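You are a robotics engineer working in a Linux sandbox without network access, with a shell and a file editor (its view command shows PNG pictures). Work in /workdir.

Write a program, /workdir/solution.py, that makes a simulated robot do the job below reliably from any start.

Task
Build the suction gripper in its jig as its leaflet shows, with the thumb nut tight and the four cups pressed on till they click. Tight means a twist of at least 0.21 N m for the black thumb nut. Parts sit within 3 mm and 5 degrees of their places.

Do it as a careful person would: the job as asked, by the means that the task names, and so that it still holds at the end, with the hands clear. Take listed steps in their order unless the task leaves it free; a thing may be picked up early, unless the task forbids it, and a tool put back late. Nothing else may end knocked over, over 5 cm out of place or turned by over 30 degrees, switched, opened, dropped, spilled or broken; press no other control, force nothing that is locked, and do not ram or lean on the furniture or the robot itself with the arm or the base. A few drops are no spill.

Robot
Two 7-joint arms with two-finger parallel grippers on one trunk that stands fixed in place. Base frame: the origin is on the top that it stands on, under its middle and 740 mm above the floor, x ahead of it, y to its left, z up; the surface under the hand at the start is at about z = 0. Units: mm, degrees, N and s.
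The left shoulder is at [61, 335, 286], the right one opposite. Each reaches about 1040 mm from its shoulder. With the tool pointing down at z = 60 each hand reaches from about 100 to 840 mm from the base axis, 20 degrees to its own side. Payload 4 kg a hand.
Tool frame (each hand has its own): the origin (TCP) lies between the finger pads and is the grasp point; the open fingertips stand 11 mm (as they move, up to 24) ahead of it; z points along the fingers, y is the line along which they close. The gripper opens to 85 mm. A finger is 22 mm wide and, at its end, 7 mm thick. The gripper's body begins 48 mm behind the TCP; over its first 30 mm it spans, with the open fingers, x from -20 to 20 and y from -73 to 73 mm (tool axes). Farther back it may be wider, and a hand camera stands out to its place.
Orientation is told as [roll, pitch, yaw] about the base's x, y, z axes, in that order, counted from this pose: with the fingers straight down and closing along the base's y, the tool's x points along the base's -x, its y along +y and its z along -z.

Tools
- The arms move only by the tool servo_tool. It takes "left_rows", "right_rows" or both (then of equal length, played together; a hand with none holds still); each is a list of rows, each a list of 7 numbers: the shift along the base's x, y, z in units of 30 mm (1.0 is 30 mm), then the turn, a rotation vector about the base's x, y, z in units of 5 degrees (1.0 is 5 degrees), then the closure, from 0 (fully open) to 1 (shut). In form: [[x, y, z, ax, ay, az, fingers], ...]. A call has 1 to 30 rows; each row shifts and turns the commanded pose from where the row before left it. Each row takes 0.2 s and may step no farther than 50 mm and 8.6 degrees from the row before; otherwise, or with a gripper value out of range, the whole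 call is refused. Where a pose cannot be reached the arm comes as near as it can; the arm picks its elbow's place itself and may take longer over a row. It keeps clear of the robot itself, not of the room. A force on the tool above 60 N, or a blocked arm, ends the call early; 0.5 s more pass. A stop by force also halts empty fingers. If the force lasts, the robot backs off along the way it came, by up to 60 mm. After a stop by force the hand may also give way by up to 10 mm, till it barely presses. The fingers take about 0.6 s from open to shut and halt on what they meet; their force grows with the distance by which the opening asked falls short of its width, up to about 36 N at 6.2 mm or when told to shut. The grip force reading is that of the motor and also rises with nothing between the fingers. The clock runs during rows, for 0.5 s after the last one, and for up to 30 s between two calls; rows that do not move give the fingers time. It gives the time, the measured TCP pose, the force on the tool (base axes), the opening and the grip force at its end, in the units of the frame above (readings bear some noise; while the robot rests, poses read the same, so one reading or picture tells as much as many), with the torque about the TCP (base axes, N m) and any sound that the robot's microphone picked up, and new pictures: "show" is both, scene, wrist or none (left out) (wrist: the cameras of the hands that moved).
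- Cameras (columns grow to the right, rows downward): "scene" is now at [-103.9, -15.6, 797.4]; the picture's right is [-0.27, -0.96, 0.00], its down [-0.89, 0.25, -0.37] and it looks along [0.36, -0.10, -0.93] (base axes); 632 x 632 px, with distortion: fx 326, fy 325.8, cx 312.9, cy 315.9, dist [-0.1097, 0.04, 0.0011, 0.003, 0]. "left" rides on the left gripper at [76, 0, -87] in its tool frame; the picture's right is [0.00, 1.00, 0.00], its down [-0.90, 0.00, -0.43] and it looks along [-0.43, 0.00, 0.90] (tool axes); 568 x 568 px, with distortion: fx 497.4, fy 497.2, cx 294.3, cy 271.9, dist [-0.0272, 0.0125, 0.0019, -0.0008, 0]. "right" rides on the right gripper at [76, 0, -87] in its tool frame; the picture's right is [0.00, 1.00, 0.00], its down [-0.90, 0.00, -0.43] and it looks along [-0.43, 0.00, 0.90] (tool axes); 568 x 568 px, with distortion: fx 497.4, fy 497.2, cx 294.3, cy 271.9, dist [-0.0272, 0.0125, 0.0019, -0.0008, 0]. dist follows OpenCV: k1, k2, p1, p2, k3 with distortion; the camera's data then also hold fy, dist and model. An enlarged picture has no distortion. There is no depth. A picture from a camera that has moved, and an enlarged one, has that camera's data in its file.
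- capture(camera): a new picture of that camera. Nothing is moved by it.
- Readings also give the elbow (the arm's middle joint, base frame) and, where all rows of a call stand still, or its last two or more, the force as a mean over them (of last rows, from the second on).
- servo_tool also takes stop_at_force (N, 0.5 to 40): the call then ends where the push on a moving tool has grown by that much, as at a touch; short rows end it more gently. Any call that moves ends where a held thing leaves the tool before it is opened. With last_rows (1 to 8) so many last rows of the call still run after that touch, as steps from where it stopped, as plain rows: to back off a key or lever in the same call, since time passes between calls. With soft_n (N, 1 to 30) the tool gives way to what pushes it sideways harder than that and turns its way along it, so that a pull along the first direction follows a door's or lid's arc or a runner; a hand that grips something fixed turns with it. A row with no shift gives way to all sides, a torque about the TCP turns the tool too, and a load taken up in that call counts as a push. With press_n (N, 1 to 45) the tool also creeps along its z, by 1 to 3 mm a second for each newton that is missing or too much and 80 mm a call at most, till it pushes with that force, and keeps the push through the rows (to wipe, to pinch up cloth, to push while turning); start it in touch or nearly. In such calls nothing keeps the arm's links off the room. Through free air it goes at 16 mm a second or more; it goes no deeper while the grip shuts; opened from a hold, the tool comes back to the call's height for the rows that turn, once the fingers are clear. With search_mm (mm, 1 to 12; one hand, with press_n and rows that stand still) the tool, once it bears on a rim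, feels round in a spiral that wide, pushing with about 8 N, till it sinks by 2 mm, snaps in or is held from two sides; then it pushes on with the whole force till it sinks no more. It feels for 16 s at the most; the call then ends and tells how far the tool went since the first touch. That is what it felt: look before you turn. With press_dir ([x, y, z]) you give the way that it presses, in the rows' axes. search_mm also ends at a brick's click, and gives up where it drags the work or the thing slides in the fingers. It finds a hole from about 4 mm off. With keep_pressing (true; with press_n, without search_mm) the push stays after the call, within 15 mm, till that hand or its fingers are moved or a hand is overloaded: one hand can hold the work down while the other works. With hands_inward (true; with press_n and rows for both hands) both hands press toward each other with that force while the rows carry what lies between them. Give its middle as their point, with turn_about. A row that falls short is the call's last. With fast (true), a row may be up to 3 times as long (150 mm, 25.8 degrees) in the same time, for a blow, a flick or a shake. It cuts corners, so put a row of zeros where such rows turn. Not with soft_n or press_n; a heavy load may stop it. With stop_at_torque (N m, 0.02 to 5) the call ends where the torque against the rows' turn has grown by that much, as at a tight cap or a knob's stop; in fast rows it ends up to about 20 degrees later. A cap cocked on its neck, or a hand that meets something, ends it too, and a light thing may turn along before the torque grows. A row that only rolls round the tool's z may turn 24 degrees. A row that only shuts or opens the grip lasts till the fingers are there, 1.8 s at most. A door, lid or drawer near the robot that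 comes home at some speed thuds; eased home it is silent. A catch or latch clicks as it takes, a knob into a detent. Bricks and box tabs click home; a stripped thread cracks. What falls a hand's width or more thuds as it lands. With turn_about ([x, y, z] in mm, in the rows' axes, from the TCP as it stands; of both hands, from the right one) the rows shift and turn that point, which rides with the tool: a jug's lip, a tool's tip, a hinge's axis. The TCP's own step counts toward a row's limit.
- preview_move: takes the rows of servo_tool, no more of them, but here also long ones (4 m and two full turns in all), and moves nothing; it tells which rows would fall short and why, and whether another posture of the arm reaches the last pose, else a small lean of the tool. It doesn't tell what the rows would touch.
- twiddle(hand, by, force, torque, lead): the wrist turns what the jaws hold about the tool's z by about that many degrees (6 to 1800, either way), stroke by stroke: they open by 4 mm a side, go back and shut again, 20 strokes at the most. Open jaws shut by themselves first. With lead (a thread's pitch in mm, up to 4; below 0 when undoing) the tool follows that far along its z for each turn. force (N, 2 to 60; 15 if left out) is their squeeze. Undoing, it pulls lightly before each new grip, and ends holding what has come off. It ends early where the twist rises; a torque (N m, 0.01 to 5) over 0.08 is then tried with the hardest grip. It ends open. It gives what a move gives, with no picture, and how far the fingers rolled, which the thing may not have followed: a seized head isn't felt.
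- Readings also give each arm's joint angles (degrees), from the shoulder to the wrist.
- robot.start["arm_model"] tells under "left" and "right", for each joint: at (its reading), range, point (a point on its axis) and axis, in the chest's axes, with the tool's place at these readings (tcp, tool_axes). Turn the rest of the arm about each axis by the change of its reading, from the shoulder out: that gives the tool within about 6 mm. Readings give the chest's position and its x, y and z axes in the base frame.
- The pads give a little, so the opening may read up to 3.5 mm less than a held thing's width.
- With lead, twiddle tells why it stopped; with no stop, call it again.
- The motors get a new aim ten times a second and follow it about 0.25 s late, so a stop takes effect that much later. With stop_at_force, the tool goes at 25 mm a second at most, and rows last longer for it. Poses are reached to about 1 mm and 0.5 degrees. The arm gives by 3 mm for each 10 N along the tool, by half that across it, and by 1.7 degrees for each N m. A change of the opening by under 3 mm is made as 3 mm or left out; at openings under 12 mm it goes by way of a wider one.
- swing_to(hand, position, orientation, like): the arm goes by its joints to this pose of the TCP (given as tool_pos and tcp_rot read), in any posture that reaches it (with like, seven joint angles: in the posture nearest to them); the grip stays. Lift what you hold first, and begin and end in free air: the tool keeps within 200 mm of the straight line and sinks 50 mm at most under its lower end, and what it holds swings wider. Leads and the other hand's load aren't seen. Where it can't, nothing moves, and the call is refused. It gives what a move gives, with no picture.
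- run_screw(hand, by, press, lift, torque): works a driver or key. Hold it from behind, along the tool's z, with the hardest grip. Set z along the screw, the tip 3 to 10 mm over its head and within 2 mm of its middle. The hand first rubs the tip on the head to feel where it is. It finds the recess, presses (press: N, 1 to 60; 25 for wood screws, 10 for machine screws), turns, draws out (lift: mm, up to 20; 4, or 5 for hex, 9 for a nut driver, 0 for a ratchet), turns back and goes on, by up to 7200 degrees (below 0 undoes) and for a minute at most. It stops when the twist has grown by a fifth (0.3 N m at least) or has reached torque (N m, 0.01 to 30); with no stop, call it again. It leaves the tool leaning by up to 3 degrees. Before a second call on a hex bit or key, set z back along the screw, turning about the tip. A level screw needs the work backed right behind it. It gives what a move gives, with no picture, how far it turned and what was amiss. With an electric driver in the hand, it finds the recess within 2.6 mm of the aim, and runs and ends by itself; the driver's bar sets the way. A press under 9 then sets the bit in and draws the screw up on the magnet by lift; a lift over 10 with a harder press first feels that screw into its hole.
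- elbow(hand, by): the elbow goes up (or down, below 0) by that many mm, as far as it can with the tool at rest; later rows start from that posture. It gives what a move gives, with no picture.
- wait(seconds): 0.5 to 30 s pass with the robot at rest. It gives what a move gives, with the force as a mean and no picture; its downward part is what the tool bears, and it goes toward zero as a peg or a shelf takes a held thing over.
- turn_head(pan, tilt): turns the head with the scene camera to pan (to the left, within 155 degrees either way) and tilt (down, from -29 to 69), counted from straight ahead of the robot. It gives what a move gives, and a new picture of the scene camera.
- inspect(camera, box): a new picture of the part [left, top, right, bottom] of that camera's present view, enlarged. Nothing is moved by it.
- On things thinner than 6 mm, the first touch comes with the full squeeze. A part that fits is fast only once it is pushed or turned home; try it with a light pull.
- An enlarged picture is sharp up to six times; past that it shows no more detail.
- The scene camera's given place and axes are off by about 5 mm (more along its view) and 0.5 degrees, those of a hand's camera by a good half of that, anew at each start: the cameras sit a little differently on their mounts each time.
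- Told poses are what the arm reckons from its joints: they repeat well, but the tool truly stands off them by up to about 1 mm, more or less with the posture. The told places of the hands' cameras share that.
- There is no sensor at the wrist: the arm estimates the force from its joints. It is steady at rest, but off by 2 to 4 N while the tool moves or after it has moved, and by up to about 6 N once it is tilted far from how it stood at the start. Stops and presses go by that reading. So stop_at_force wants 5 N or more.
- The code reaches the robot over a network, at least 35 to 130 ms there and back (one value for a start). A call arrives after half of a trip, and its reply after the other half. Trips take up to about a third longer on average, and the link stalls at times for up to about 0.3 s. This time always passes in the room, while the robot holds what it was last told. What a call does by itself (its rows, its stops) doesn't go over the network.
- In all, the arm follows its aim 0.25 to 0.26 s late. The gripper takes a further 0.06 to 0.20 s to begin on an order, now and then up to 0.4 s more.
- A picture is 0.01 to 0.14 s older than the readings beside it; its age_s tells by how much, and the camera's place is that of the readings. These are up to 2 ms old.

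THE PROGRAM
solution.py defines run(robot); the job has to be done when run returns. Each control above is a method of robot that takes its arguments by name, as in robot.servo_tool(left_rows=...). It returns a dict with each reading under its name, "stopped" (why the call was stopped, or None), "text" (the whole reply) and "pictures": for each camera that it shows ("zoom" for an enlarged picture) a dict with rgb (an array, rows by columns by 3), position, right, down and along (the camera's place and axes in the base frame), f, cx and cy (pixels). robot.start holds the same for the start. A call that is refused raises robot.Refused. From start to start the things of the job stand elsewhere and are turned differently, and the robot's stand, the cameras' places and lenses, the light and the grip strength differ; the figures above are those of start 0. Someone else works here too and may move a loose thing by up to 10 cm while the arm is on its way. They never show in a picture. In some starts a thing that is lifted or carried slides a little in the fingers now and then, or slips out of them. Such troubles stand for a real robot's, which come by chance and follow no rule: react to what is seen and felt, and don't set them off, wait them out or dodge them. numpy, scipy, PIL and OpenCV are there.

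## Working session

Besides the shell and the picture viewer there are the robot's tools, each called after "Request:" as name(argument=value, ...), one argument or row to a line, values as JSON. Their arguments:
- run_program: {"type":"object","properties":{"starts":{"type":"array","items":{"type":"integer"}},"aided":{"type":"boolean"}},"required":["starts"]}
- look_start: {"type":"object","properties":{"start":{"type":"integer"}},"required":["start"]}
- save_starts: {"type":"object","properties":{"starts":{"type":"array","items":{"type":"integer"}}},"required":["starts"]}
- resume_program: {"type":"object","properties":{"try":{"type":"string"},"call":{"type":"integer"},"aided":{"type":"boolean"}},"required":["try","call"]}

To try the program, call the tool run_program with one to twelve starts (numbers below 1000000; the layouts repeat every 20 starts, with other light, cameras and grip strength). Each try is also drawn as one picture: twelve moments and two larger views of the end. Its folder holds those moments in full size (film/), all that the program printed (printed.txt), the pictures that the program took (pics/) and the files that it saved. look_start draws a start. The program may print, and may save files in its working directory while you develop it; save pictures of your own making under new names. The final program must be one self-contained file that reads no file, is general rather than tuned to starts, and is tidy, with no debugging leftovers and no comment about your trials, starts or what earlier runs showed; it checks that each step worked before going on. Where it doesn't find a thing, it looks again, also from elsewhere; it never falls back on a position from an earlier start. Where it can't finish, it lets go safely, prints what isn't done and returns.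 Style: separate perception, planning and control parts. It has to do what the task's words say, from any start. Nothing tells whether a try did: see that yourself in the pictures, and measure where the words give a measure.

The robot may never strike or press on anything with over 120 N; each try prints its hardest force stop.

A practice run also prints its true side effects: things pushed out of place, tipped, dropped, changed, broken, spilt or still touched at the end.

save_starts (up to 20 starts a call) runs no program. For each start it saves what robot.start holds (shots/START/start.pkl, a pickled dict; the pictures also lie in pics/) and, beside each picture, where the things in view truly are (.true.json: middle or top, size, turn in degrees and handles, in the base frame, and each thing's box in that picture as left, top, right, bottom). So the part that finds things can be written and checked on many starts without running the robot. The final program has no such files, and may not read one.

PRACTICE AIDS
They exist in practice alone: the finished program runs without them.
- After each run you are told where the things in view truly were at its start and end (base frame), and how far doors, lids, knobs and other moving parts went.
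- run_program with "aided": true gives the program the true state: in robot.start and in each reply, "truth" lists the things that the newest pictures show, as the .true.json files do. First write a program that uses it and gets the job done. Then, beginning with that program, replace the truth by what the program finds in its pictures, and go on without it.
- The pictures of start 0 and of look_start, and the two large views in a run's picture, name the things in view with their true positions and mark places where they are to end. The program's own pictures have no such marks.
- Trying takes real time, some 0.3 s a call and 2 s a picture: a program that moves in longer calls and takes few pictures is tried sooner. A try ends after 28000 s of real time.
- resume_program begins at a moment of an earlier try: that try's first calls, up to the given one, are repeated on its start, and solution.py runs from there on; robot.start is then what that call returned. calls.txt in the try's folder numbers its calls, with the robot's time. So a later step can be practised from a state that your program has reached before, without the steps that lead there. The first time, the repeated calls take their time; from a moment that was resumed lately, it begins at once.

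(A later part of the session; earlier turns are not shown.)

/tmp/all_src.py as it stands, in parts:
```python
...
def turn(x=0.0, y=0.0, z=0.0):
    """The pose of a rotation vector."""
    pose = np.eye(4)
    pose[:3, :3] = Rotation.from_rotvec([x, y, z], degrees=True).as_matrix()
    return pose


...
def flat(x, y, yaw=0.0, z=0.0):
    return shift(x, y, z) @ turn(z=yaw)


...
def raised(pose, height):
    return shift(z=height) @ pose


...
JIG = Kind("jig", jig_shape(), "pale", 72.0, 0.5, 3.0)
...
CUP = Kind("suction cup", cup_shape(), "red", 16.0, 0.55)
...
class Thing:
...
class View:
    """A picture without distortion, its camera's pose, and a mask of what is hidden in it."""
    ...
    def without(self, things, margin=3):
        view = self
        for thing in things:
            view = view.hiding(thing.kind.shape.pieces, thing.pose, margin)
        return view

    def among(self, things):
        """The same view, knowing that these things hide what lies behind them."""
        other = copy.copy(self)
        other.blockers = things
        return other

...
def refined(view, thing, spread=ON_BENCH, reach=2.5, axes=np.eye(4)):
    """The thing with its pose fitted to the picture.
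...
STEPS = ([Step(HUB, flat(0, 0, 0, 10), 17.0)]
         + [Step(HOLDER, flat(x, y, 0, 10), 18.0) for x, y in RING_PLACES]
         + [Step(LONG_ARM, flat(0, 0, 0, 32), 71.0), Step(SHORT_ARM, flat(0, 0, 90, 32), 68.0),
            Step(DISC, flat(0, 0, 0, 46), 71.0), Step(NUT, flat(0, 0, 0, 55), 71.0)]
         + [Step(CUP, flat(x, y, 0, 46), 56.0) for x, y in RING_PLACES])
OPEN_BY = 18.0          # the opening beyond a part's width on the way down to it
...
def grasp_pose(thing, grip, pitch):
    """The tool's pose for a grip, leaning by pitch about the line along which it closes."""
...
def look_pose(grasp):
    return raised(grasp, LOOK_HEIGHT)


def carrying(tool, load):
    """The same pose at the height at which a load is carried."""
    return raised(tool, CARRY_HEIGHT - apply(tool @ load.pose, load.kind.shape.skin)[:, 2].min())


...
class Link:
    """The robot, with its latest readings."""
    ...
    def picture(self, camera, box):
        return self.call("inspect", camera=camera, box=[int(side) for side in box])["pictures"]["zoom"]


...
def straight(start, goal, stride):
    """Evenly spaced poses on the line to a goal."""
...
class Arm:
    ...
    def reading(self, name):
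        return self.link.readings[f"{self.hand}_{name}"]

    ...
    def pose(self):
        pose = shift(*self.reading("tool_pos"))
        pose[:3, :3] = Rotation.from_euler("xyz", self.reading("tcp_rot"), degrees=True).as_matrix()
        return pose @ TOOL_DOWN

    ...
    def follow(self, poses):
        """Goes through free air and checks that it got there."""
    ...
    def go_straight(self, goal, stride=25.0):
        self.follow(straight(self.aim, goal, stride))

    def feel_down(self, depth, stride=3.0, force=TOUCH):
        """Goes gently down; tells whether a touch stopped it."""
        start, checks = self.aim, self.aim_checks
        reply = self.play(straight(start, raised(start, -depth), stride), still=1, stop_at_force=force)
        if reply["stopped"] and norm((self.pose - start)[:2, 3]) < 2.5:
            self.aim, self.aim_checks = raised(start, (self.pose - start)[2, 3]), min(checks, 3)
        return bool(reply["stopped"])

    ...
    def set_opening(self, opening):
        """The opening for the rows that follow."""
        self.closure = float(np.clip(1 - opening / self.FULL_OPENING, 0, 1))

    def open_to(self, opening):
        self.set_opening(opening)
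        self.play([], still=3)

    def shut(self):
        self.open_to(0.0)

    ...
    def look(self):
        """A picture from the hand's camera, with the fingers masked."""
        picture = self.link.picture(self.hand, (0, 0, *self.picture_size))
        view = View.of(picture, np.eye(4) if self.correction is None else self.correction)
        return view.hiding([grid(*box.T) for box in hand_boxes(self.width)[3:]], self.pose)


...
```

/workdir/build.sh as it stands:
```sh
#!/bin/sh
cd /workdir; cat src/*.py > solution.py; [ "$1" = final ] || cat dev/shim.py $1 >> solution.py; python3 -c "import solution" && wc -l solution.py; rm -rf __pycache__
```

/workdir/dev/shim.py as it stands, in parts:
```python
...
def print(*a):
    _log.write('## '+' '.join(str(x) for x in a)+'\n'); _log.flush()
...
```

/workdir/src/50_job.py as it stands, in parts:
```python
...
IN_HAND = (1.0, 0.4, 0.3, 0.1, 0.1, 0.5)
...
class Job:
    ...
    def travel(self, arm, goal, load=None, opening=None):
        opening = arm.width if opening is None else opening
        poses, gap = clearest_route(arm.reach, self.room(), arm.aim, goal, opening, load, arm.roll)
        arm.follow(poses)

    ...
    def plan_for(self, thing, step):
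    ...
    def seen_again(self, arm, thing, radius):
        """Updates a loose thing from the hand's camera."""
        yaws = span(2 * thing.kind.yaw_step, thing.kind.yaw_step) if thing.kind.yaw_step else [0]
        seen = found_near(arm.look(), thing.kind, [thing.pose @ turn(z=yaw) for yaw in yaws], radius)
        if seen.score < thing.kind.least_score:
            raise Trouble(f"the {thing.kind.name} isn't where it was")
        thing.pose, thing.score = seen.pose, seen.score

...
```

```bash
cd /workdir && cat src/50_job.py; cat dev/shim.py; cat dev/x4.py; cat dev/lg.py
```

```text
# =============================================================================
# The job
# =============================================================================

KIT = {CUP: 4, HOLDER: 4, LONG_ARM: 1, SHORT_ARM: 1, NUT: 1, HUB: 1, DISC: 1}
SURVEY_STRIPS = ((-500, 150), (-130, 520))
IN_HAND = (1.0, 0.4, 0.3, 0.1, 0.1, 0.5)
NUT_PITCH, NUT_TORQUE = 1.25, 0.33


class Job:
    def __init__(self, robot):
        self.link = Link(robot)
        self.arms = {hand: Arm(self.link, hand) for hand in ("left", "right")}
        self.arm = self.arms["left"]
        self.jig = None
        self.loose, self.seated = [], []
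        self.clutter = np.zeros((0, 3))

    # ---- knowing where things are ----

    def room(self, but=None):
        things = [thing for thing in [self.jig] + self.seated + self.loose if thing is not but]
        stands = [column_points(*arm.reach.shoulder[:2], 68.0, 340.0) for arm in self.arms.values()]
        return Room([thing.skin for thing in things] + stands + [column_points(0, 0, 50.0, 340.0), self.clutter])

    def head_views(self):
        for arm in self.arms.values():
            self.withdraw(arm)
        whole = View.of(self.link.call("turn_head", pan=0, tilt=62)["pictures"]["scene"])
        views = []
        for strip in SURVEY_STRIPS:
            pixels = whole.project(grid((20, 600), strip, [0]))
            middle, half = (pixels.min(0) + pixels.max(0)) / 2, np.ptp(pixels, axis=0).max() / 2
            middle = np.clip(middle, half, len(whole.rgb) - half)
            views.append(View.of(self.link.picture("scene", (*(middle - half), *(middle + half)))))
        return views

    def without_robot(self, view):
        for arm in self.arms.values():
            shoulder = arm.reach.shoulder
            joints = [shoulder * (1, 1, 0), shoulder, arm.reading("elbow")]
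            bulk = grid(*[(-80, 80)] * 3)
            view = view.hiding([np.vstack([bulk + a, bulk + b]) for a, b in zip(joints, joints[1:])], np.eye(4))
        return view.hiding([grid((-60, 70), (-55, 55), (0, 300))], np.eye(4))

    def survey(self):
        views = self.head_views()
        if self.jig is None:
            jigs = distinct([jig for view in views for jig in found_anywhere(view, JIG, 1)])
            if not jigs:
                raise Trouble("the jig isn't to be seen")
            self.jig = jigs[0]
            self.calibrate(self.arms["left" if self.jig.pose[1, 3] < 50 else "right"])
            self.head_offset = shift(*(self.jig.pose - jigs[0].pose)[:3, 3])
        views = [View(view.rgb, self.head_offset @ view.pose, view.focal, view.centre) for view in views]
        views = [view.without([self.jig] + self.seated) for view in views]
        self.loose = []
        for kind, count in KIT.items():
            count -= sum(thing.kind is kind for thing in self.seated)
            found = []
            for view in views:
                if sum(thing.score > kind.least_score + 0.2 for thing in found) < count:
                    found = distinct(found + found_anywhere(view, kind, count))[:count]
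            self.loose += found
            views = [view.without(found, 4) for view in views]
        self.clutter = np.vstack([clutter_in(self.without_robot(view)) for view in views])

    def over_jig(self, arm, roll=0.0, height=190.0):
        place = self.jig.pose[:3, 3] + height * UP
        return tool_pose(place, arm.reach.bearing(tool_pose(place)) + arm.reach.side * (180 - roll))

    def calibrate(self, arm):
        self.engage(arm)
        views = []
        for roll in (125, 5, -115):
            arm.follow(arm.route_to(self.over_jig(arm, roll)))
            views.append(arm.look().without(self.seated))
        rough = found_near(views[1], JIG, [self.jig.pose @ turn(z=yaw) for yaw in (-2, 0, 2)], 25)
        correction, support = camera_correction(views, rough)
        if support < 0.5:
            raise Trouble(f"the {arm.hand} hand's camera doesn't make out the jig")
        arm.correction = correction
        self.jig = refined(arm.look().without(self.seated), rough, reach=6.0)

    # ---- moving about ----

    def withdraw(self, arm):
        if not arm.parked:
            if self.jig is not None:
                self.travel(arm, self.over_jig(arm, np.clip(arm.roll, -120, 120)))
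            arm.park()

    def engage(self, arm):
        """Makes this arm the working one."""
        if arm is not self.arm:
            self.withdraw(self.arm)
            self.arm = arm
        if arm.parked:
            arm.follow(arm.route_to(self.over_jig(arm, 125)))

    def travel(self, arm, goal, load=None, opening=None):
        opening = arm.width if opening is None else opening
        poses, gap = clearest_route(arm.reach, self.room(), arm.aim, goal, opening, load, arm.roll)
        arm.follow(poses)

    # ---- one part ----

    def plan_for(self, thing, step):
        room = self.room(but=thing)
        reaches = {hand: arm.reach for hand, arm in self.arms.items()}
        goals = alike_poses(step.kind, self.jig.pose @ step.seat)
        for plan in ranked_grasps(thing, reaches, room, self.arm.hand):
            arm = self.arms[plan.hand]
            load = Thing(thing.kind, inv(plan.grasp) @ thing.pose)
            ranked = ranked_goals(load, goals, plan.grip.width, arm.reach, room, plan.grasp)
            if not ranked:
                continue
            plan.goal = ranked[0]
            self.engage(arm)
            if arm.correction is None:
                self.calibrate(arm)
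            look, place = look_pose(plan.grasp), plan.goal @ inv(load.pose)
            way = arm.route_to(look)[::-4][::-1] + [plan.grasp]
            if arm.can_follow(way):
                return plan
        raise Trouble(f"no grasp on the {thing.kind.name} is in reach")

    def seen_again(self, arm, thing, radius):
        """Updates a loose thing from the hand's camera."""
        yaws = span(2 * thing.kind.yaw_step, thing.kind.yaw_step) if thing.kind.yaw_step else [0]
        seen = found_near(arm.look(), thing.kind, [thing.pose @ turn(z=yaw) for yaw in yaws], radius)
        if seen.score < thing.kind.least_score:
            raise Trouble(f"the {thing.kind.name} isn't where it was")
        thing.pose, thing.score = seen.pose, seen.score

    def take(self, thing, plan):
        arm, grip = self.arms[plan.hand], plan.grip
        arm.set_opening(grip.width + OPEN_BY)
        self.travel(arm, look_pose(plan.grasp), opening=grip.width + OPEN_BY)
        self.seen_again(arm, thing, 25)
        grasp = grasp_pose(thing, grip, plan.pitch)
        arm.follow([look_pose(grasp)] + straight(look_pose(grasp), raised(grasp, 30), 20))
        self.seen_again(arm, thing, 8)
        grasp = grasp_pose(thing, grip, plan.pitch)
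        arm.go_straight(raised(grasp, 28))
        if arm.feel_down(28, 4.0) and (arm.pose - grasp)[2, 3] > 2:
            raise Trouble(f"the fingers met something on the way down to the {thing.kind.name}")
        arm.shut()
        if not grip.width - 14 < arm.width < grip.width + 3:
            raise Trouble(f"the fingers didn't get the {thing.kind.name}")
        self.loose.remove(thing)
        load = Thing(thing.kind, inv(arm.pose) @ thing.pose)
        load.pose[1, 3] = 0.0
        arm.go_straight(carrying(arm.aim, load), 15)
        return load

    def measured(self, arm, load):
        """The load and the jig, both from one picture."""
        view, tool = arm.look(), arm.pose
        bare = View(view.rgb, view.pose, view.focal, view.centre)
        held = refined(bare, Thing(load.kind, tool @ load.pose), IN_HAND, 3.0, tool)
        self.jig = refined(view.without(self.seated + [held], 6), self.jig, (1.5, 1.5, 0.3, 0, 0, 0.5), 2.0)
        return Thing(load.kind, inv(tool) @ held.pose, held.score)

    def insert(self, arm, load, step, goal):
        in_jig = inv(self.jig.pose) @ goal
        hover = step.entry + HOVER_GAP - step.seat[2, 3]
        self.travel(arm, carrying(goal @ inv(load.pose), load), load)
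        arm.go_straight(raised(goal @ inv(load.pose), hover), 15)
        for attempt in range(4):
            for _ in range(3):
                load = self.measured(arm, load)
                tool = self.jig.pose @ in_jig @ inv(load.pose)
                miss = inv(arm.pose) @ raised(tool, hover)
                arm.go_straight(raised(tool, hover))
                if norm(miss[:3, 3]) < 2.0:
                    break
            arm.feel_down(hover + 3.0, 2.0)
            gap = (arm.pose - tool)[2, 3]
            if gap > 1.8 and step.kind in (HUB, HOLDER):
                arm.feel_down(gap + 3.0, 1.5, 20.0)
                gap = (arm.pose - tool)[2, 3]
            print(step.kind.name, "gap", round(gap, 1))
            if gap < 1.8 or step.kind in (NUT, CUP):
                break
            arm.go_straight(raised(tool, hover), 8)
        return load, tool

    def set_down(self, arm, load, thing):
        room = self.room()
        spots = [flat(x, y) for x, y in grid(np.arange(200, 460, 20.0), self.jig.pose[1, 3] + span(200, 20.0))]
        spots = [s for s in spots if arm.reach.strain(tool_pose(s[:3, 3] + 30 * UP, arm.reach.side * 150)) == 0]
        spot = max(spots, key=lambda s: room.load_clearance(Thing(load.kind, s)))
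        goal = ranked_goals(load, alike_poses(load.kind, spot), arm.width, arm.reach, room, arm.aim)[0]
        tool = goal @ inv(load.pose)
        self.travel(arm, carrying(tool, load), load)
        arm.go_straight(raised(tool, 10), 15)
        arm.feel_down(13, 2.0)
        arm.open_to(arm.width + RELEASE_BY)
        arm.go_straight(raised(tool, 90))
        thing.pose = goal
        self.loose.append(thing)

    def assemble(self, step):
        thing = min((t for t in self.loose if t.kind is step.kind), key=lambda t: -t.score)
        plan = self.plan_for(thing, step)
        arm = self.arms[plan.hand]
        load = self.take(thing, plan)
        if step.kind is NUT and plan.pitch:
            self.set_down(arm, load, thing)
            plan = self.plan_for(thing, step)
            arm = self.arms[plan.hand]
            load = self.take(thing, plan)
        load, tool = self.insert(arm, load, step, plan.goal)
        if step.kind is NUT:
            for _ in range(6):
                reply = self.link.call("twiddle", hand=arm.hand, by=1800, lead=NUT_PITCH, torque=NUT_TORQUE)
                arm.lose_aim()
                if reply["fingers rolled"] < 1700:
                    break
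        if step.kind is CUP:
            arm.press_down(28, 12)
            print("pressed", (arm.pose - tool)[:3, 3])
        arm.open_to(plan.grip.width + RELEASE_BY)
        arm.go_straight(raised(tool, 75))
        seen = refined(arm.look().among([self.jig] + self.seated), Thing(step.kind, self.jig.pose @ step.seat), (1.5, 1.5, 3, 2, 2, 2))
        self.seated.append(Thing(step.kind, self.jig.pose @ step.seat))
        if arm.pose[2, 3] < 115:
            arm.go_straight(raised(arm.aim, 120 - arm.pose[2, 3]))

    def run(self):
        self.survey()
        for step in STEPS:
            for attempt in range(3):
                try:
                    self.assemble(step)
                    break
                except Trouble as trouble:
                    print(trouble)
                    self.arm.open_to(60)
                    self.arm.go_straight(raised(self.arm.aim, max(125 - self.arm.pose[2, 3], 1)))
                    self.survey()
        self.withdraw(self.arm)


def run(robot):
    Job(robot).run()


# ---------------- development shim ----------------
import pickle as _pk, time as _tm, builtins as _bi, traceback as _tb
_log=None; _n=[0]; _truth={}
def print(*a):
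    _log.write('## '+' '.join(str(x) for x in a)+'\n'); _log.flush()
def _r(x,n=1): return np.round(np.array(x,float),n).tolist()
_call0=Link.call
def _call(self,control,**k):
    r=_call0(self,control,**k); _n[0]+=1
    h='left' if 'left_rows' in k else 'right' if 'right_rows' in k else k.get('hand')
    s=f"{_n[0]:3d} t{self.readings['time_s']:.0f} {control[:7]}"
    if control=='preview_move': s+=' '+r['text'][:150]
    elif h:
        o={a:b for a,b in k.items() if 'rows' not in a and a!='hand'}
        if h+'_rows' in k: s+=f" n{len(k[h+'_rows'])} d{_r(np.sum(k[h+'_rows'],0)[:3]*30)}"
        s+=f" {h[0]} {o or ''} p{r[h+'_tool_pos']} r{r[h+'_tcp_rot']} F{r[h+'_contact_force']} w{r[h+'_grip_width']} j{round(r[h+'_joint angles'][2])},{round(r[h+'_joint angles'][6])}"
        known=('left joints','right joints','left_','right_','time_s','chest','head pan','truth','pictures')
        extra=[l for l in r['text'].split('\n') if l.strip() and not l.startswith(known)]
        if r['stopped'] or extra: s+=f" T{r[h+'_torque']} STOP={r['stopped']} | "+' / '.join(l for l in extra if l!=r['stopped'])[:400]
        ks=[a for a in r if not a.startswith(known) and a not in('text','stopped')]
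        if ks: s+=' KEYS '+str({a:r[a] for a in ks})[:300]
    else: s+=' '+str(k.get('camera',''))
    _log.write(s+'\n'); _log.flush()
    return r
Link.call=_call
_V=[]
_ref0=refined
def refined(view,thing,spread=ON_BENCH,reach=2.5,axes=np.eye(4)):
    t=_ref0(view,thing,spread,reach,axes)
    if view.eye[2]<600 and spread is not ON_BENCH:
        d=inv(axes)[:3,:3]
        print(f'   fit {thing.kind.name} d{_r(d@(t.middle-thing.middle),2)} r{_r(d@rotation_vector(t.pose@inv(thing.pose)))} s{t.score:.2f}')
    if view.eye[2]<600:
        _V.append(dict(n=_n[0],kind=thing.kind.name,before=thing.pose,after=t.pose,score=t.score,spread=spread,reach=reach,axes=axes,pose=view.pose,f=view.focal,c=view.centre,hidden=np.packbits(view.hidden)))
    return t
_run0=run
def run(robot):
    global _log
    _log=open('log.txt','w'); t0=_tm.process_time()
    try: _run0(robot)
    except Exception: print(_tb.format_exc()); _bi.print(_tb.format_exc()[-400:])
    finally:
        print('cpu',round(_tm.process_time()-t0)); _pk.dump(_V,open('fits.pkl','wb'))


def _run0(robot):
    def show(n,r):
        ex=[l for l in r['text'].split('\n') if not l.startswith(('left','right','chest','head','time'))]
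        print(n,r['time_s'],r['left_tool_pos'],r['left_tcp_rot'],r['left_contact_force'],r['left_torque'],r['left_grip_width'],str(ex)[:400]); return r
    show('start',robot.start)
    for by in (360,1800,1800,360):
        r=show('tw',robot.twiddle(hand='left',by=by,lead=1.25,torque=.33))
        robot.inspect(camera='left',box=[150,250,450,550])
import sys,re,glob
# compact log: lg.py run [from to] ; -a all lines
a=[x for x in sys.argv[1:] if x!='-a']; full='-a' in sys.argv
for run in sorted(glob.glob('/workdir/runs/'+a[0]+'*')):
    lo,hi=(int(a[1]),int(a[2])) if len(a)>1 else (0,9999); n=0; print('=====',run.split('/')[-1])
    for l in open(run+'/log.txt'):
        l=l.rstrip()
        m=re.match(r' *(\d+) t',l)
        if m: n=int(m[1])
        if not lo<=n<=hi: continue
        l=l.replace('stopped in row','row').replace('the force on the tool changed by as much as was asked; the commanded pose now lies on the row\'s line, as far along as the tool got','TOUCH').replace('servo_t ','').replace(', ',',').replace("{'stop_at_force': 7.0}",'sf')
        l=re.sub(r' T\[.*?\]','',l); l=re.sub(r' KEYS.*','',l); l=re.sub(r'\((left|right) hand\): ','',l)
        if l.startswith('##'): print(f'{n}',l[2:].strip()[:300])
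        elif not m: print(l[:200])
        elif full and 'inspect' not in l or ('STOP' in l and not l.endswith('TOUCH | ')) or 'short' in l: print(l[:430])
```

```bash
cd /workdir && ls start0/pics runs runs/014_start0 runs/013_start0 | head -80; cat dev/lib.py dev/mont.py dev/fits.py; tail -5 runs/014_start0/calls.txt; python3 dev/lg.py 013 170 260 | cut -c1-260 | head -60
```

```text
runs:
002_start0
003_start0
004_start0
005_start0
006_start17
007_start100
007_start104
007_start106
007_start119
008_start104
008_start106
008_start109
008_start112
008_start117
008_start119
009_start0
010_start0
011_start0
012_start0
013_start0
014_start0

runs/013_start0:
calls.txt
film
film.png
fits.pkl
log.txt
pics
printed.txt
solution.py

runs/014_start0:
calls.txt
film
film.png
fits.pkl
log.txt
pics
printed.txt
solution.py

start0/pics:
000_left.json
000_left.png
000_right.json
000_right.png
000_scene.json
000_scene.png
import glob,pickle,sys,time
src=''.join(open(f).read() for f in sorted(glob.glob('/workdir/src/*.py')))
open('/tmp/all_src.py','w').write(src)
sys.path.insert(0,'/tmp')
from all_src import *
KN={'gripper hub':HUB,'brass cup holder':HOLDER,'long blue arm':LONG_ARM,'short black arm':SHORT_ARM,'clamp disc':DISC,'black thumb nut':NUT,'red suction cup':CUP}
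def things(truth):
    return [Thing(KN[t['name']],flat(t['centre'][0],t['centre'][1],t['yaw'])) for t in truth if t['name'] in KN]
def sheet(ims,out='/tmp/a.png',cols=3,size=None):
    ims=[cv2.resize(i,(size,size),interpolation=cv2.INTER_AREA) if size else i for i in ims]
    ims=[np.dstack([i]*3) if i.ndim==2 else i for i in ims]
    while len(ims)%cols: ims.append(0*ims[0])
    cv2.imwrite(out,np.vstack([np.hstack(ims[i:i+cols]) for i in range(0,len(ims),cols)])[...,::-1])
import sys
from PIL import Image, ImageDraw
def mont(files,out,cols=2,size=None,rot=0,label=True):
    ims=[Image.open(f).convert('RGB').rotate(rot) for f in files]
    if size: ims=[i.resize((size,int(size*i.height/i.width)),Image.LANCZOS) for i in ims]
    w=max(i.width for i in ims); h=max(i.height for i in ims)
    rows=(len(ims)+cols-1)//cols
    M=Image.new('RGB',(w*cols,h*rows))
    for k,i in enumerate(ims):
        if label: ImageDraw.Draw(i).text((3,3),files[k].split('/')[-1],fill=(255,255,0))
        M.paste(i,((k%cols)*w,(k//cols)*h))
    M.save(out)
if __name__=='__main__':
    out,cols,size,rot=sys.argv[1:5]
    mont(sys.argv[5:],out,int(cols),int(size),int(rot))
from lib import *
from PIL import Image
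import os
K={k.name:k for k in list(KN.values())+[JIG]}
def picmap(run):
    N=[int(l.split()[0]) for l in open(run+'/log.txt') if ' inspect ' in l and not l.startswith('#')]
    return dict(zip(N,sorted(glob.glob(run+'/pics/*_zoom.png'),key=lambda f:int(f.split('/')[-1].split('_')[0]))))
def load(run,only=None):
    M=picmap(run)
    F=pickle.load(open(run+'/fits.pkl','rb'))
    F=[f for f in F if only is None or only(f)]
    for f in F:
        fn=[M[max(k for k in M if k<=f['n'])]]
        rgb=np.array(Image.open(fn[0]).convert('RGB')); v=View(rgb,f['pose'],f['f'],f['c']); v.hidden=np.unpackbits(f['hidden'])[:v.hidden.size].reshape(v.hidden.shape)>0
        f['view']=v; f['K']=K[f['kind']]
    return F
def draw(v,k,pose,size=500,crop=True):
    pts,px,n=v.edges_of(k.shape,pose); ok=v.shows(px)
    c=(px.min(0)+px.max(0))/2; h=np.ptp(px,axis=0).max()/2+25
    if not crop or k is JIG: c=np.array([284,284]); h=284
    s=size/(2*h); M=np.array([[s,0,(h-c[0])*s],[0,s,(h-c[1])*s]])
    im=cv2.warpAffine(v.rgb,M,(size,size),flags=cv2.INTER_CUBIC)
    im=(255*(im/255.)**.75).astype(np.uint8)
    for q,o in zip(px,ok):
        if o: cv2.circle(im,tuple(np.rint((q*s+M[:,2])*8).astype(int)),9,(0,255,0),-1,cv2.LINE_AA,3)
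    return np.ascontiguousarray(im[::-1,::-1])
if __name__=='__main__':
    os.system('rm -f /tmp/a.png')
    run=glob.glob('/workdir/runs/'+sys.argv[1]+'*')[0]; F=load(run,lambda f:f['n'] in [int(a.rstrip('jpr')) for a in sys.argv[2:]]); ims=[]
    for a in sys.argv[2:]:
        n=int(a.rstrip('jpr')); G=[f for f in F if f['n']==n and (f['kind']=='jig')==a.endswith('j')]
        if a.endswith('r') or not G: im=cv2.resize(np.array(Image.open(picmap(run)[n]).convert('RGB'))[::-1,::-1],(450,450)); s=''
        else: f=max(G,key=lambda f:f['score']); im=draw(f['view'],f['K'],f['before' if a.endswith('p') else 'after'],450); s=f"{f['score']:.2f}"
        cv2.putText(im,f"{a} {s}",(4,16),0,.55,(255,255,0),1,cv2.LINE_AA); ims.append(im)
    sheet(ims,cols=min(4,len(ims)))
189 380.5 s inspect
190 460.3 s twiddle
191 460.3 s inspect
192 471.9 s twiddle
193 471.9 s inspect
===== 013_start0
183 fit thumb nut d[-0.03,0.09,0.03] r[0.0,0.0,0.0] s0.58
183 fit jig d[-0.04,-0.13,-0.09] r[0.0,0.0,-0.0] s0.31
185 thumb nut gap 6.7
185 JIG [[-0.002,-1.0,0.0,319.458],[1.0,-0.002,0.0,-99.567],[0.0,0.0,1.0,0.609],[0.0,0.0,0.0,1.0]] corr [[1.0,0.00061,-0.00158,-0.25123],[-0.00062,0.99997,-0.00707,0.72352],[0.00158,0.00707,0.99997,2.30219],[0.0,0.0,0.0,1.0]]
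185 Traceback (most recent call last):
  File "solution.py",line 1358,in run
    try: _run0(robot)
         ~~~~~^^^^^^^
  File "solution.py",line 1316,in run
    Job(robot).run()
    ~~~~~~~~~~~~~~^^
  File "solution.py",line 1305,in run
    self.assemble(step)
    ~~~~~~~~~~~~~^^^^^^
  File "solution.py",line 1283,in assemble
    load,tool = self.insert(arm,load,step,plan.goal)
                 ~~~~~~~~~~~^^^^^^^^^^^^^^^^^^^^^^^^^^^^
  File "solution.py",line 1368,in _ins
    print('JIG',self.jig.pose.round(3).tolist(),'corr',arm.correction.round(5).tolist()); raise RuntimeError('stop')
                                                                                          ^^^^^^^^^^^^^^^^^^^^^^^^^^
RuntimeError: stop

185 cpu 22
```

View /workdir/start0/pics/000_scene.png

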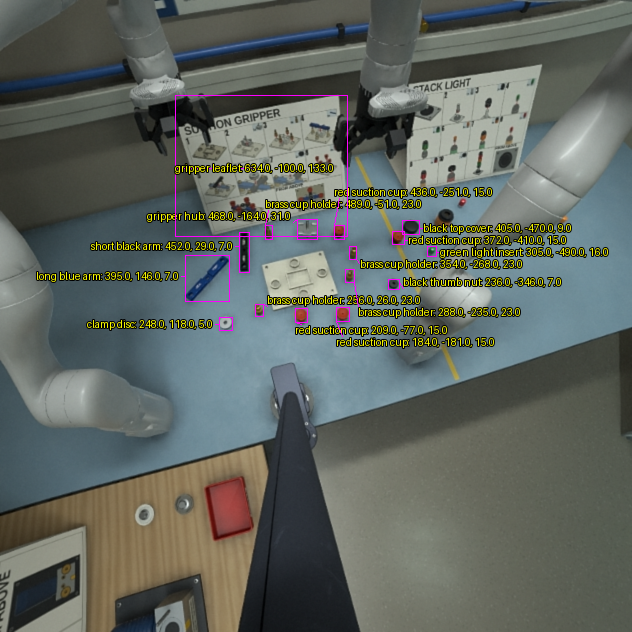

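```bash
cd /workdir && cat > dev/x5.py <<'EOF'


def _seed(robot, n):
    job=Job(robot)
    job.jig=Thing(JIG,flat(319.458,-99.567,90.1,0.609))
    job.arms['left'].correction=np.array([[1.0,0.00061,-0.00158,-0.25123],[-0.00062,0.99997,-0.00707,0.72352],[0.00158,0.00707,0.99997,2.30219],[0,0,0,1.0]])
    job.seated=[Thing(s.kind,job.jig.pose@s.seat) for s in STEPS[:n]]
    return job
_l0=Link.__init__
def _li(self,robot):
    _l0(self,robot)
    if 'arm_model' not in self.readings: print('no arm model',list(self.readings))
    self.readings.setdefault('pictures',{})
    for h in('left','right'): self.readings['pictures'].setdefault(h,{'rgb':np.zeros((568,568,3))})
Link.__init__=_li
def _run0(robot):
    job=_seed(robot,9); arm=job.arm
    arm.set_opening(41); arm.go_straight(raised(arm.aim,90))
    job.loose=[Thing(CUP,flat(x,y)) for x,y in ((436,-251),(372,-410),(209,-77),(184,-181))]
    thing=job.loose[2]; step=STEPS[9]
    plan=job.plan_for(thing,step); grip=plan.grip; print(plan.hand,plan.grip,plan.pitch)
    arm.set_opening(grip.width + OPEN_BY)
    job.travel(arm, look_pose(plan.grasp), opening=grip.width + OPEN_BY)
    job.seen_again(arm, thing, 25)
    grasp = grasp_pose(thing, grip, plan.pitch)
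    arm.follow([look_pose(grasp)] + straight(look_pose(grasp), raised(grasp, 30), 20))
    job.seen_again(arm, thing, 8)
    grasp = grasp_pose(thing, grip, plan.pitch)
    arm.go_straight(raised(grasp, 28)); arm.feel_down(28,4.0)
    print('CUP',thing.pose[:3,3].round(2), 'goal', plan.goal.round(3).tolist())
    for w in (36,32,28,24,20,16,0,28,40):
        arm.open_to(w); print('ask',w,'w',arm.width,'F',arm.reading('grip_force'))
        job.link.picture('left',(134,200,434,500))
EOF
./build.sh dev/x5.py
```

```text
1394 solution.py
```

Request:
resume_program(
  try="014_start0",
  call=193,
)

```text
start 0: the program ran to its end; ended at 500 s after 26 calls; force stops 0; side effects: none; picture: runs/015_start0/film.png
truly, at the start (base frame, mm): gripper hub middle [468.0, -164.0, 31.0], turned -107.0 degrees; brass cup holder middle [256.0, 26.0, 23.0], turned -175.0 degrees; brass cup holder middle [354.0, -268.0, 23.0], turned -106.0 degrees; brass cup holder middle [489.0, -51.0, 23.0], turned -120.0 degrees; brass cup holder middle [288.0, -235.0, 23.0], turned 142.0 degrees; long blue arm middle [395.0, 146.0, 7.0], turned -51.0 degrees; short black arm middle [452.0, 29.0, 7.0], turned 169.0 degrees; clamp disc middle [248.0, 118.0, 5.0], turned -147.0 degrees; black thumb nut middle [236.0, -346.0, 7.0], turned 35.0 degrees; red suction cup middle [209.0, -77.0, 15.0], turned -112.0 degrees; red suction cup middle [436.0, -251.0, 15.0], turned 61.0 degrees; red suction cup middle [372.0, -410.0, 15.0], turned 11.0 degrees; red suction cup middle [184.0, -181.0, 15.0], turned 141.0 degrees; gripper leaflet middle [634.0, -100.0, 133.0], turned -90.0 degrees; black top cover middle [405.0, -470.0, 9.0], turned -180.0 degrees; green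 light insert middle [305.0, -490.0, 16.0], turned -180.0 degrees
truly, at the end (base frame, mm): gripper hub middle [320.0, -100.0, 41.0], turned -89.0 degrees; brass cup holder middle [320.0, -34.0, 33.0], turned -174.0 degrees; brass cup holder middle [270.0, -100.0, 33.0], turned -76.0 degrees; brass cup holder middle [370.0, -100.0, 33.0], turned -90.0 degrees; brass cup holder middle [320.0, -166.0, 33.0], turned 157.0 degrees; long blue arm middle [320.0, -100.0, 39.0], turned -89.0 degrees; short black arm middle [320.0, -100.0, 39.0], turned -179.0 degrees; clamp disc middle [320.0, -100.0, 50.0], turned -161.0 degrees; black thumb nut middle [320.0, -100.0, 62.0], turned 18.0 degrees; red suction cup middle [209.0, -76.0, 15.0], turned -112.0 degrees; red suction cup middle [436.0, -251.0, 15.0], turned 61.0 degrees; red suction cup middle [372.0, -410.0, 15.0], turned 11.0 degrees; red suction cup middle [184.0, -181.0, 15.0], turned 141.0 degrees; orange lens middle [395.0, -570.0, 26.0], turned -180.0 degrees; black terminal base middle [285.0, -580.0, 21.0], turned -180.0 degrees; green light insert middle [305.0, -490.0, 16.0], turned -180.0 degrees
```

```bash
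cd /workdir && python3 dev/lg.py 015 -a | cut -c1-230; ls runs/015_start0/pics; python3 dev/mont.py /tmp/a.png 5 320 180 $(ls runs/015_start0/pics/*zoom.png | tail -9)
```

```text
===== 015_start0
  1 t474 n6 d[0.0,0.0,90.0] l  p[319.1,-99.5,175.2] r[0.7,0.2,-28.0] F[-1.1,0.7,-0.6] w41.3 j-52,120
  2 t474 preview every row is in reach
2 left Grip(width=32.0,tip_height=3.0,along=0.0,yaw=165) 0
  3 t480 n28 d[-110.5,22.6,-58.8] l  p[210.6,-76.5,115.6] r[0.1,0.0,164.9] F[0.1,1.3,1.4] w50.6 j-1,-55
  5 t482 n7 d[-0.9,0.6,-59.8] l  p[209.5,-75.8,55.4] r[0.1,0.0,164.9] F[-0.3,0.8,1.0] w50.6 j-1,-56
  7 t484 n3 d[-0.8,-0.0,-1.8] l  p[208.3,-75.8,53.1] r[0.0,0.0,164.9] F[0.0,1.1,0.1] w50.6 j-1,-56
  8 t486 n9 d[0.0,0.0,-28.0] l sf p[208.8,-75.6,25.5] r[0.0,0.0,164.9] F[-1.4,1.8,0.5] w50.6 j-1,-56
8 CUP [208.08 -76.16   0.  ] goal [[0.261,0.965,0.0,319.343],[-0.965,0.261,0.0,-33.567],[0.0,0.0,1.0,46.609],[0.0,0.0,0.0,1.0]]
  9 t488 n3 d[0.0,0.0,0.0] l  p[208.8,-75.6,25.5] r[0.0,0.0,164.9] F[-1.2,1.7,0.7] w36.5 j-1,-56
9 ask 36 w 36.5 F 0.0
 11 t489 n3 d[0.0,0.0,0.0] l  p[208.7,-75.7,25.5] r[0.0,0.0,164.9] F[-1.3,1.8,0.5] w32.3 j-1,-56
11 ask 32 w 32.3 F 0.1
 13 t490 n3 d[0.0,0.0,0.0] l  p[208.7,-75.6,25.8] r[0.0,0.0,164.9] F[-0.9,1.9,0.5] w28.2 j-1,-56
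13 ask 28 w 28.2 F 2.7
 15 t492 n3 d[0.0,0.0,0.0] l  p[208.6,-75.5,25.3] r[0.0,0.0,164.9] F[-0.1,1.0,0.9] w26.9 j-1,-56 STOP=row 3 the held thing left the tool; the commanded pose is now the measured one | 
15 ask 24 w 26.9 F 9.3
 17 t494 n3 d[0.0,0.0,0.0] l  p[208.6,-75.5,25.6] r[0.0,0.0,164.8] F[0.1,1.2,1.4] w23.0 j-1,-56
17 ask 20 w 23.0 F 13.0
 19 t496 n3 d[0.0,0.0,0.0] l  p[208.6,-75.5,25.7] r[0.0,0.0,164.8] F[-0.1,1.1,1.0] w21.8 j-1,-56
19 ask 16 w 21.8 F 22.9
 21 t497 n3 d[0.0,0.0,0.0] l  p[208.6,-75.5,25.7] r[0.0,0.0,164.8] F[0.0,1.2,1.3] w20.8 j-1,-56
21 ask 0 w 20.8 F 32.9
 23 t498 n3 d[0.0,0.0,0.0] l  p[208.6,-75.5,25.6] r[0.0,0.0,164.8] F[0.1,1.3,1.1] w29.1 j-1,-56
23 ask 28 w 29.1 F 1.7
 25 t500 n3 d[0.0,0.0,0.0] l  p[208.6,-75.5,25.6] r[0.0,0.0,164.8] F[-0.3,1.2,1.0] w39.7 j-1,-56
25 ask 40 w 39.7 F 0.0
26 cpu 1
231_zoom.json
231_zoom.png
235_zoom.json
235_zoom.png
237_zoom.json
237_zoom.png
242_zoom.json
242_zoom.png
244_zoom.json
244_zoom.png
246_zoom.json
246_zoom.png
248_zoom.json
248_zoom.png
250_zoom.json
250_zoom.png
252_zoom.json
252_zoom.png
254_zoom.json
254_zoom.png
256_zoom.json
256_zoom.png
258_zoom.json
258_zoom.png
```

View /tmp/a.png

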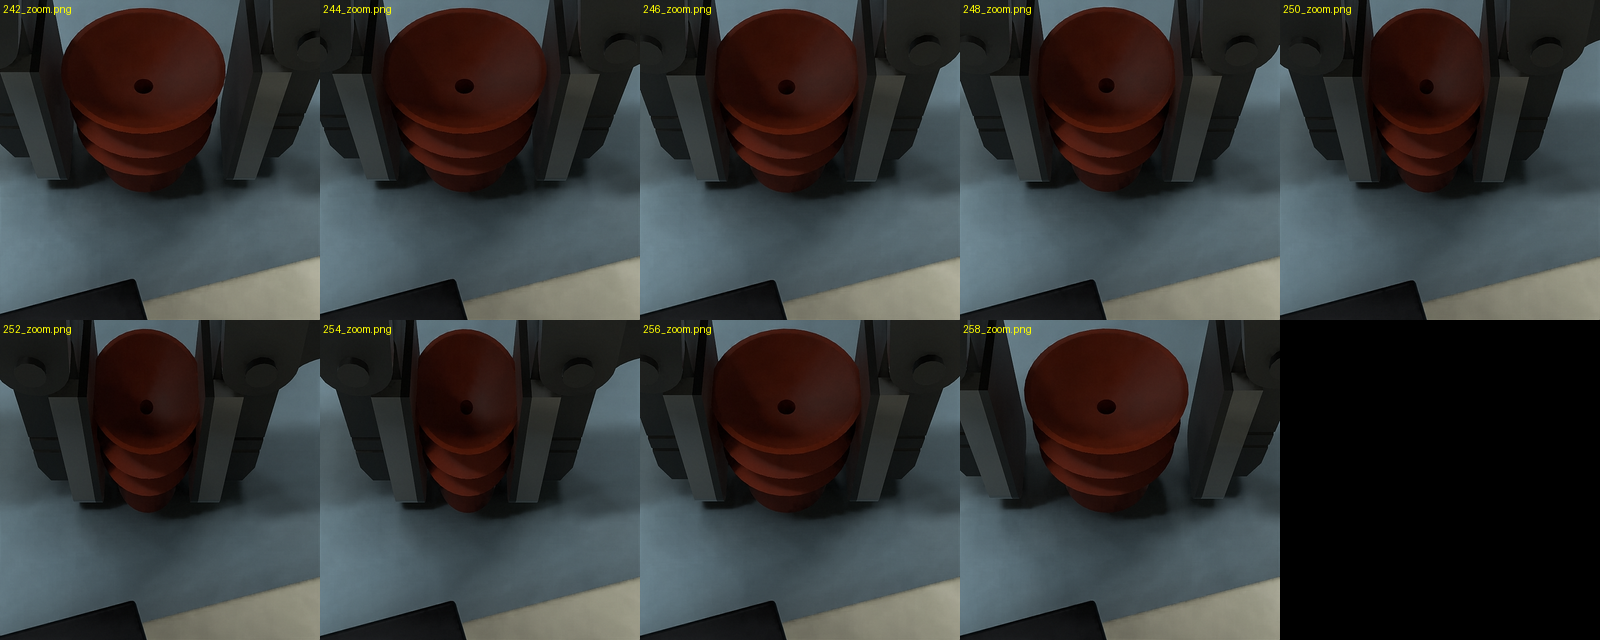

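```bash
cd /workdir && python3 - <<'EOF'
s=open('dev/x5.py').read()
head=s[:s.index('def _run0')]
open('dev/seed.py','w').write(head)
open('dev/x6.py','w').write(head+'''
def _run0(robot):
    job=_seed(robot,9); arm=job.arm
    job.loose=[]
    thing=Thing(CUP,flat(208.08,-76.16)); step=STEPS[9]
    goal=flat(319.343,-33.567,-75,46.609); goal=job.jig.pose@step.seat@turn(z=-165)
    arm.shut()
    load = Thing(CUP, inv(arm.pose) @ thing.pose); load.pose[1,3]=0
    arm.go_straight(carrying(arm.aim, load), 15)
    hover=16
    job.travel(arm, carrying(goal @ inv(load.pose), load), load)
    arm.go_straight(raised(goal @ inv(load.pose), hover), 15)
    view, tool = arm.look(), arm.pose
    bare = View(view.rgb, view.pose, view.focal, view.centre)
    for extra in (0,1,2,3,4):
        S=np.diag([1,(arm.width+extra)/32,1,1])
        held = refined(bare, Thing(load.kind, tool @S@ load.pose), IN_HAND, 3.0, tool)
    job.jig = refined(view.without(job.seated + [held], 6), job.jig, (1.5, 1.5, 0.3, 0, 0, 0.5), 2.0)
    h=refined(view.without([held]).among([job.jig]+job.seated[:1]+job.seated[2:]),job.seated[1],(1.5,1.5,0.3,.1,.1,0))
    tool=goal@inv(load.pose)
    arm.go_straight(raised(tool,hover))
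    arm.feel_down(hover+3,2.0); print('gap',(arm.pose - tool)[:3, 3]); arm.look()
    for f in (12,20,30):
        arm.feel_down(10,1.0,f); print('gap',(arm.pose - tool)[:3, 3],arm.reading('contact_force')); arm.look()
    arm.open_to(44); arm.look()
    arm.go_straight(raised(arm.aim,60)); arm.look()
''')
EOF
./build.sh dev/x6.py; grep -n "servo" runs/015_start0/calls.txt | tail -16
```

```text
1402 solution.py
184:184 282.9 s servo_tool
185:185 285.7 s servo_tool
194:194 473.7 s servo_tool
196:196 480.0 s servo_tool
198:198 482.2 s servo_tool
200:200 483.5 s servo_tool
201:201 485.8 s servo_tool
202:202 487.6 s servo_tool
204:204 489.0 s servo_tool
206:206 490.3 s servo_tool
208:208 491.9 s servo_tool
210:210 493.8 s servo_tool
212:212 495.7 s servo_tool
214:214 496.9 s servo_tool
216:216 498.3 s servo_tool
218:218 499.7 s servo_tool
```

Request:
resume_program(
  try="015_start0",
  call=201,
)

```text
start 0: the program ran to its end; ended at 510 s after 18 calls; force stops 0; side effects: none; picture: runs/016_start0/film.png
truly, at the start (base frame, mm): gripper hub middle [468.0, -164.0, 31.0], turned -107.0 degrees; brass cup holder middle [256.0, 26.0, 23.0], turned -175.0 degrees; brass cup holder middle [354.0, -268.0, 23.0], turned -106.0 degrees; brass cup holder middle [489.0, -51.0, 23.0], turned -120.0 degrees; brass cup holder middle [288.0, -235.0, 23.0], turned 142.0 degrees; long blue arm middle [395.0, 146.0, 7.0], turned -51.0 degrees; short black arm middle [452.0, 29.0, 7.0], turned 169.0 degrees; clamp disc middle [248.0, 118.0, 5.0], turned -147.0 degrees; black thumb nut middle [236.0, -346.0, 7.0], turned 35.0 degrees; red suction cup middle [209.0, -77.0, 15.0], turned -112.0 degrees; red suction cup middle [436.0, -251.0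, 15.0], turned 61.0 degrees; red suction cup middle [372.0, -410.0, 15.0], turned 11.0 degrees; red suction cup middle [184.0, -181.0, 15.0], turned 141.0 degrees; gripper leaflet middle [634.0, -100.0, 133.0], turned -90.0 degrees; black top cover middle [405.0, -470.0, 9.0], turned -180.0 degrees; green light insert middle [305.0, -490.0, 16.0], turned -180.0 degrees
truly, at the end (base frame, mm): gripper hub middle [320.0, -100.0, 41.0], turned -90.0 degrees; brass cup holder middle [320.0, -34.0, 33.0], turned -174.0 degrees; brass cup holder middle [270.0, -100.0, 33.0], turned -76.0 degrees; brass cup holder middle [370.0, -100.0, 33.0], turned -90.0 degrees; brass cup holder middle [320.0, -166.0, 33.0], turned 157.0 degrees; long blue arm middle [320.0, -100.0, 39.0], turned -90.0 degrees; short black arm middle [320.0, -100.0, 39.0], turned -180.0 degrees; clamp disc middle [320.0, -100.0, 50.0], turned -162.0 degrees; black thumb nut middle [320.0, -100.0, 62.0], turned 18.0 degrees; red suction cup middle [320.0, -34.0, 62.0], turned 172.0 degrees; red suction cup middle [436.0, -251.0, 15.0], turned 61.0 degrees; red suction cup middle [372.0, -410.0, 15.0], turned 11.0 degrees; red suction cup middle [184.0, -181.0, 15.0], turned 141.0 degrees; gripper leaflet middle [634.0, -100.0, 133.0], turned -90.0 degrees; orange lens middle [395.0, -570.0, 26.0], turned -180.0 degrees; black terminal base middle [285.0, -580.0, 21.0], turned -180.0 degrees
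```

```bash
cd /workdir && python3 dev/lg.py 016 -a | cut -c1-300; python3 dev/mont.py /tmp/a.png 4 420 180 $(ls runs/016_start0/pics/*zoom.png | tail -7)
```

```text
===== 016_start0
  1 t488 n3 d[0.0,0.0,0.0] l  p[208.7,-76.1,26.3] r[0.1,0.1,164.9] F[-0.8,1.4,0.8] w20.8 j-1,-56
  2 t490 n8 d[0.0,0.0,88.8] l  p[208.3,-75.4,114.1] r[0.1,0.0,164.9] F[-2.3,0.8,-1.2] w20.8 j-1,-56
  3 t493 n12 d[110.9,41.3,0.1] l  p[319.9,-34.8,114.3] r[-0.3,0.1,90.1] F[-0.9,0.3,-1.2] w20.8 j-22,20
  4 t494 n4 d[-0.2,0.2,-25.4] l  p[319.4,-34.7,89.0] r[-0.2,0.1,90.2] F[-0.1,1.0,0.8] w30.4 j-21,19
5 fit suction cup d[-0.4,-0.13,-0.02] r[-0.0,0.0,-0.0] s0.45
5 fit suction cup d[-0.63,-0.27,-0.15] r[-0.0,0.0,-0.0] s0.54
5 fit suction cup d[-0.91,-0.27,-0.12] r[0.0,0.0,0.0] s0.55
5 fit suction cup d[-0.95,-0.16,-0.08] r[-0.0,0.0,0.0] s0.52
5 fit suction cup d[-0.95,-0.16,-0.07] r[-0.0,0.0,0.0] s0.43
5 fit jig d[0.31,-0.14,-0.02] r[0.0,0.0,-0.1] s0.07
5 fit cup holder d[0.1,0.04,0.0] r[-0.0,0.0,0.0] s0.19
  6 t496 n3 d[-0.0,0.1,-0.0] l  p[319.5,-34.8,88.9] r[0.3,0.1,90.2] F[-1.2,1.0,0.5] w30.7 j-21,20
  7 t498 n11 d[0.0,0.0,-19.0] l sf p[319.4,-34.1,72.6] r[0.3,0.1,90.2] F[-0.6,2.0,2.0] w30.7 j-20,19 STOP=row 11 TOUCH | 
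7 gap [ 0.01129078  0.05006276 -0.30930288]
  9 t500 n12 d[0.0,0.0,-10.0] l {'stop_at_force': 12} p[319.6,-34.3,72.6] r[0.3,0.1,90.2] F[-2.1,2.6,2.0] w30.7 j-20,19 STOP=row 8 TOUCH | 
9 gap [ 0.21129078 -0.14993724 -0.30930288] [-2.1,2.6,2.0]
 11 t503 n12 d[0.0,0.0,-10.0] l {'stop_at_force': 20} p[319.8,-34.7,71.4] r[0.3,0.2,90.1] F[-4.8,6.2,18.5] w30.7 j-20,19 STOP=None | heard: snap
11 gap [ 0.41129078 -0.54993724 -1.50930288] [-4.8,6.2,18.5]
 13 t506 n12 d[0.0,0.0,-10.0] l {'stop_at_force': 30} p[320.9,-36.0,71.1] r[-0.2,0.7,90.1] F[-6.6,8.1,36.3] w30.7 j-20,19
13 gap [ 1.51129078 -1.84993724 -1.80930288] [-6.6,8.1,36.3]
 15 t509 n3 d[0.0,0.0,0.0] l  p[320.9,-35.4,71.3] r[-0.3,0.8,90.1] F[-0.7,0.7,-0.6] w44.5 j-20,19
 17 t510 n5 d[0.0,0.0,60.0] l  p[319.2,-34.1,112.7] r[0.2,0.3,90.1] F[-0.7,0.3,-0.3] w44.5 j-22,21
18 cpu 0
```

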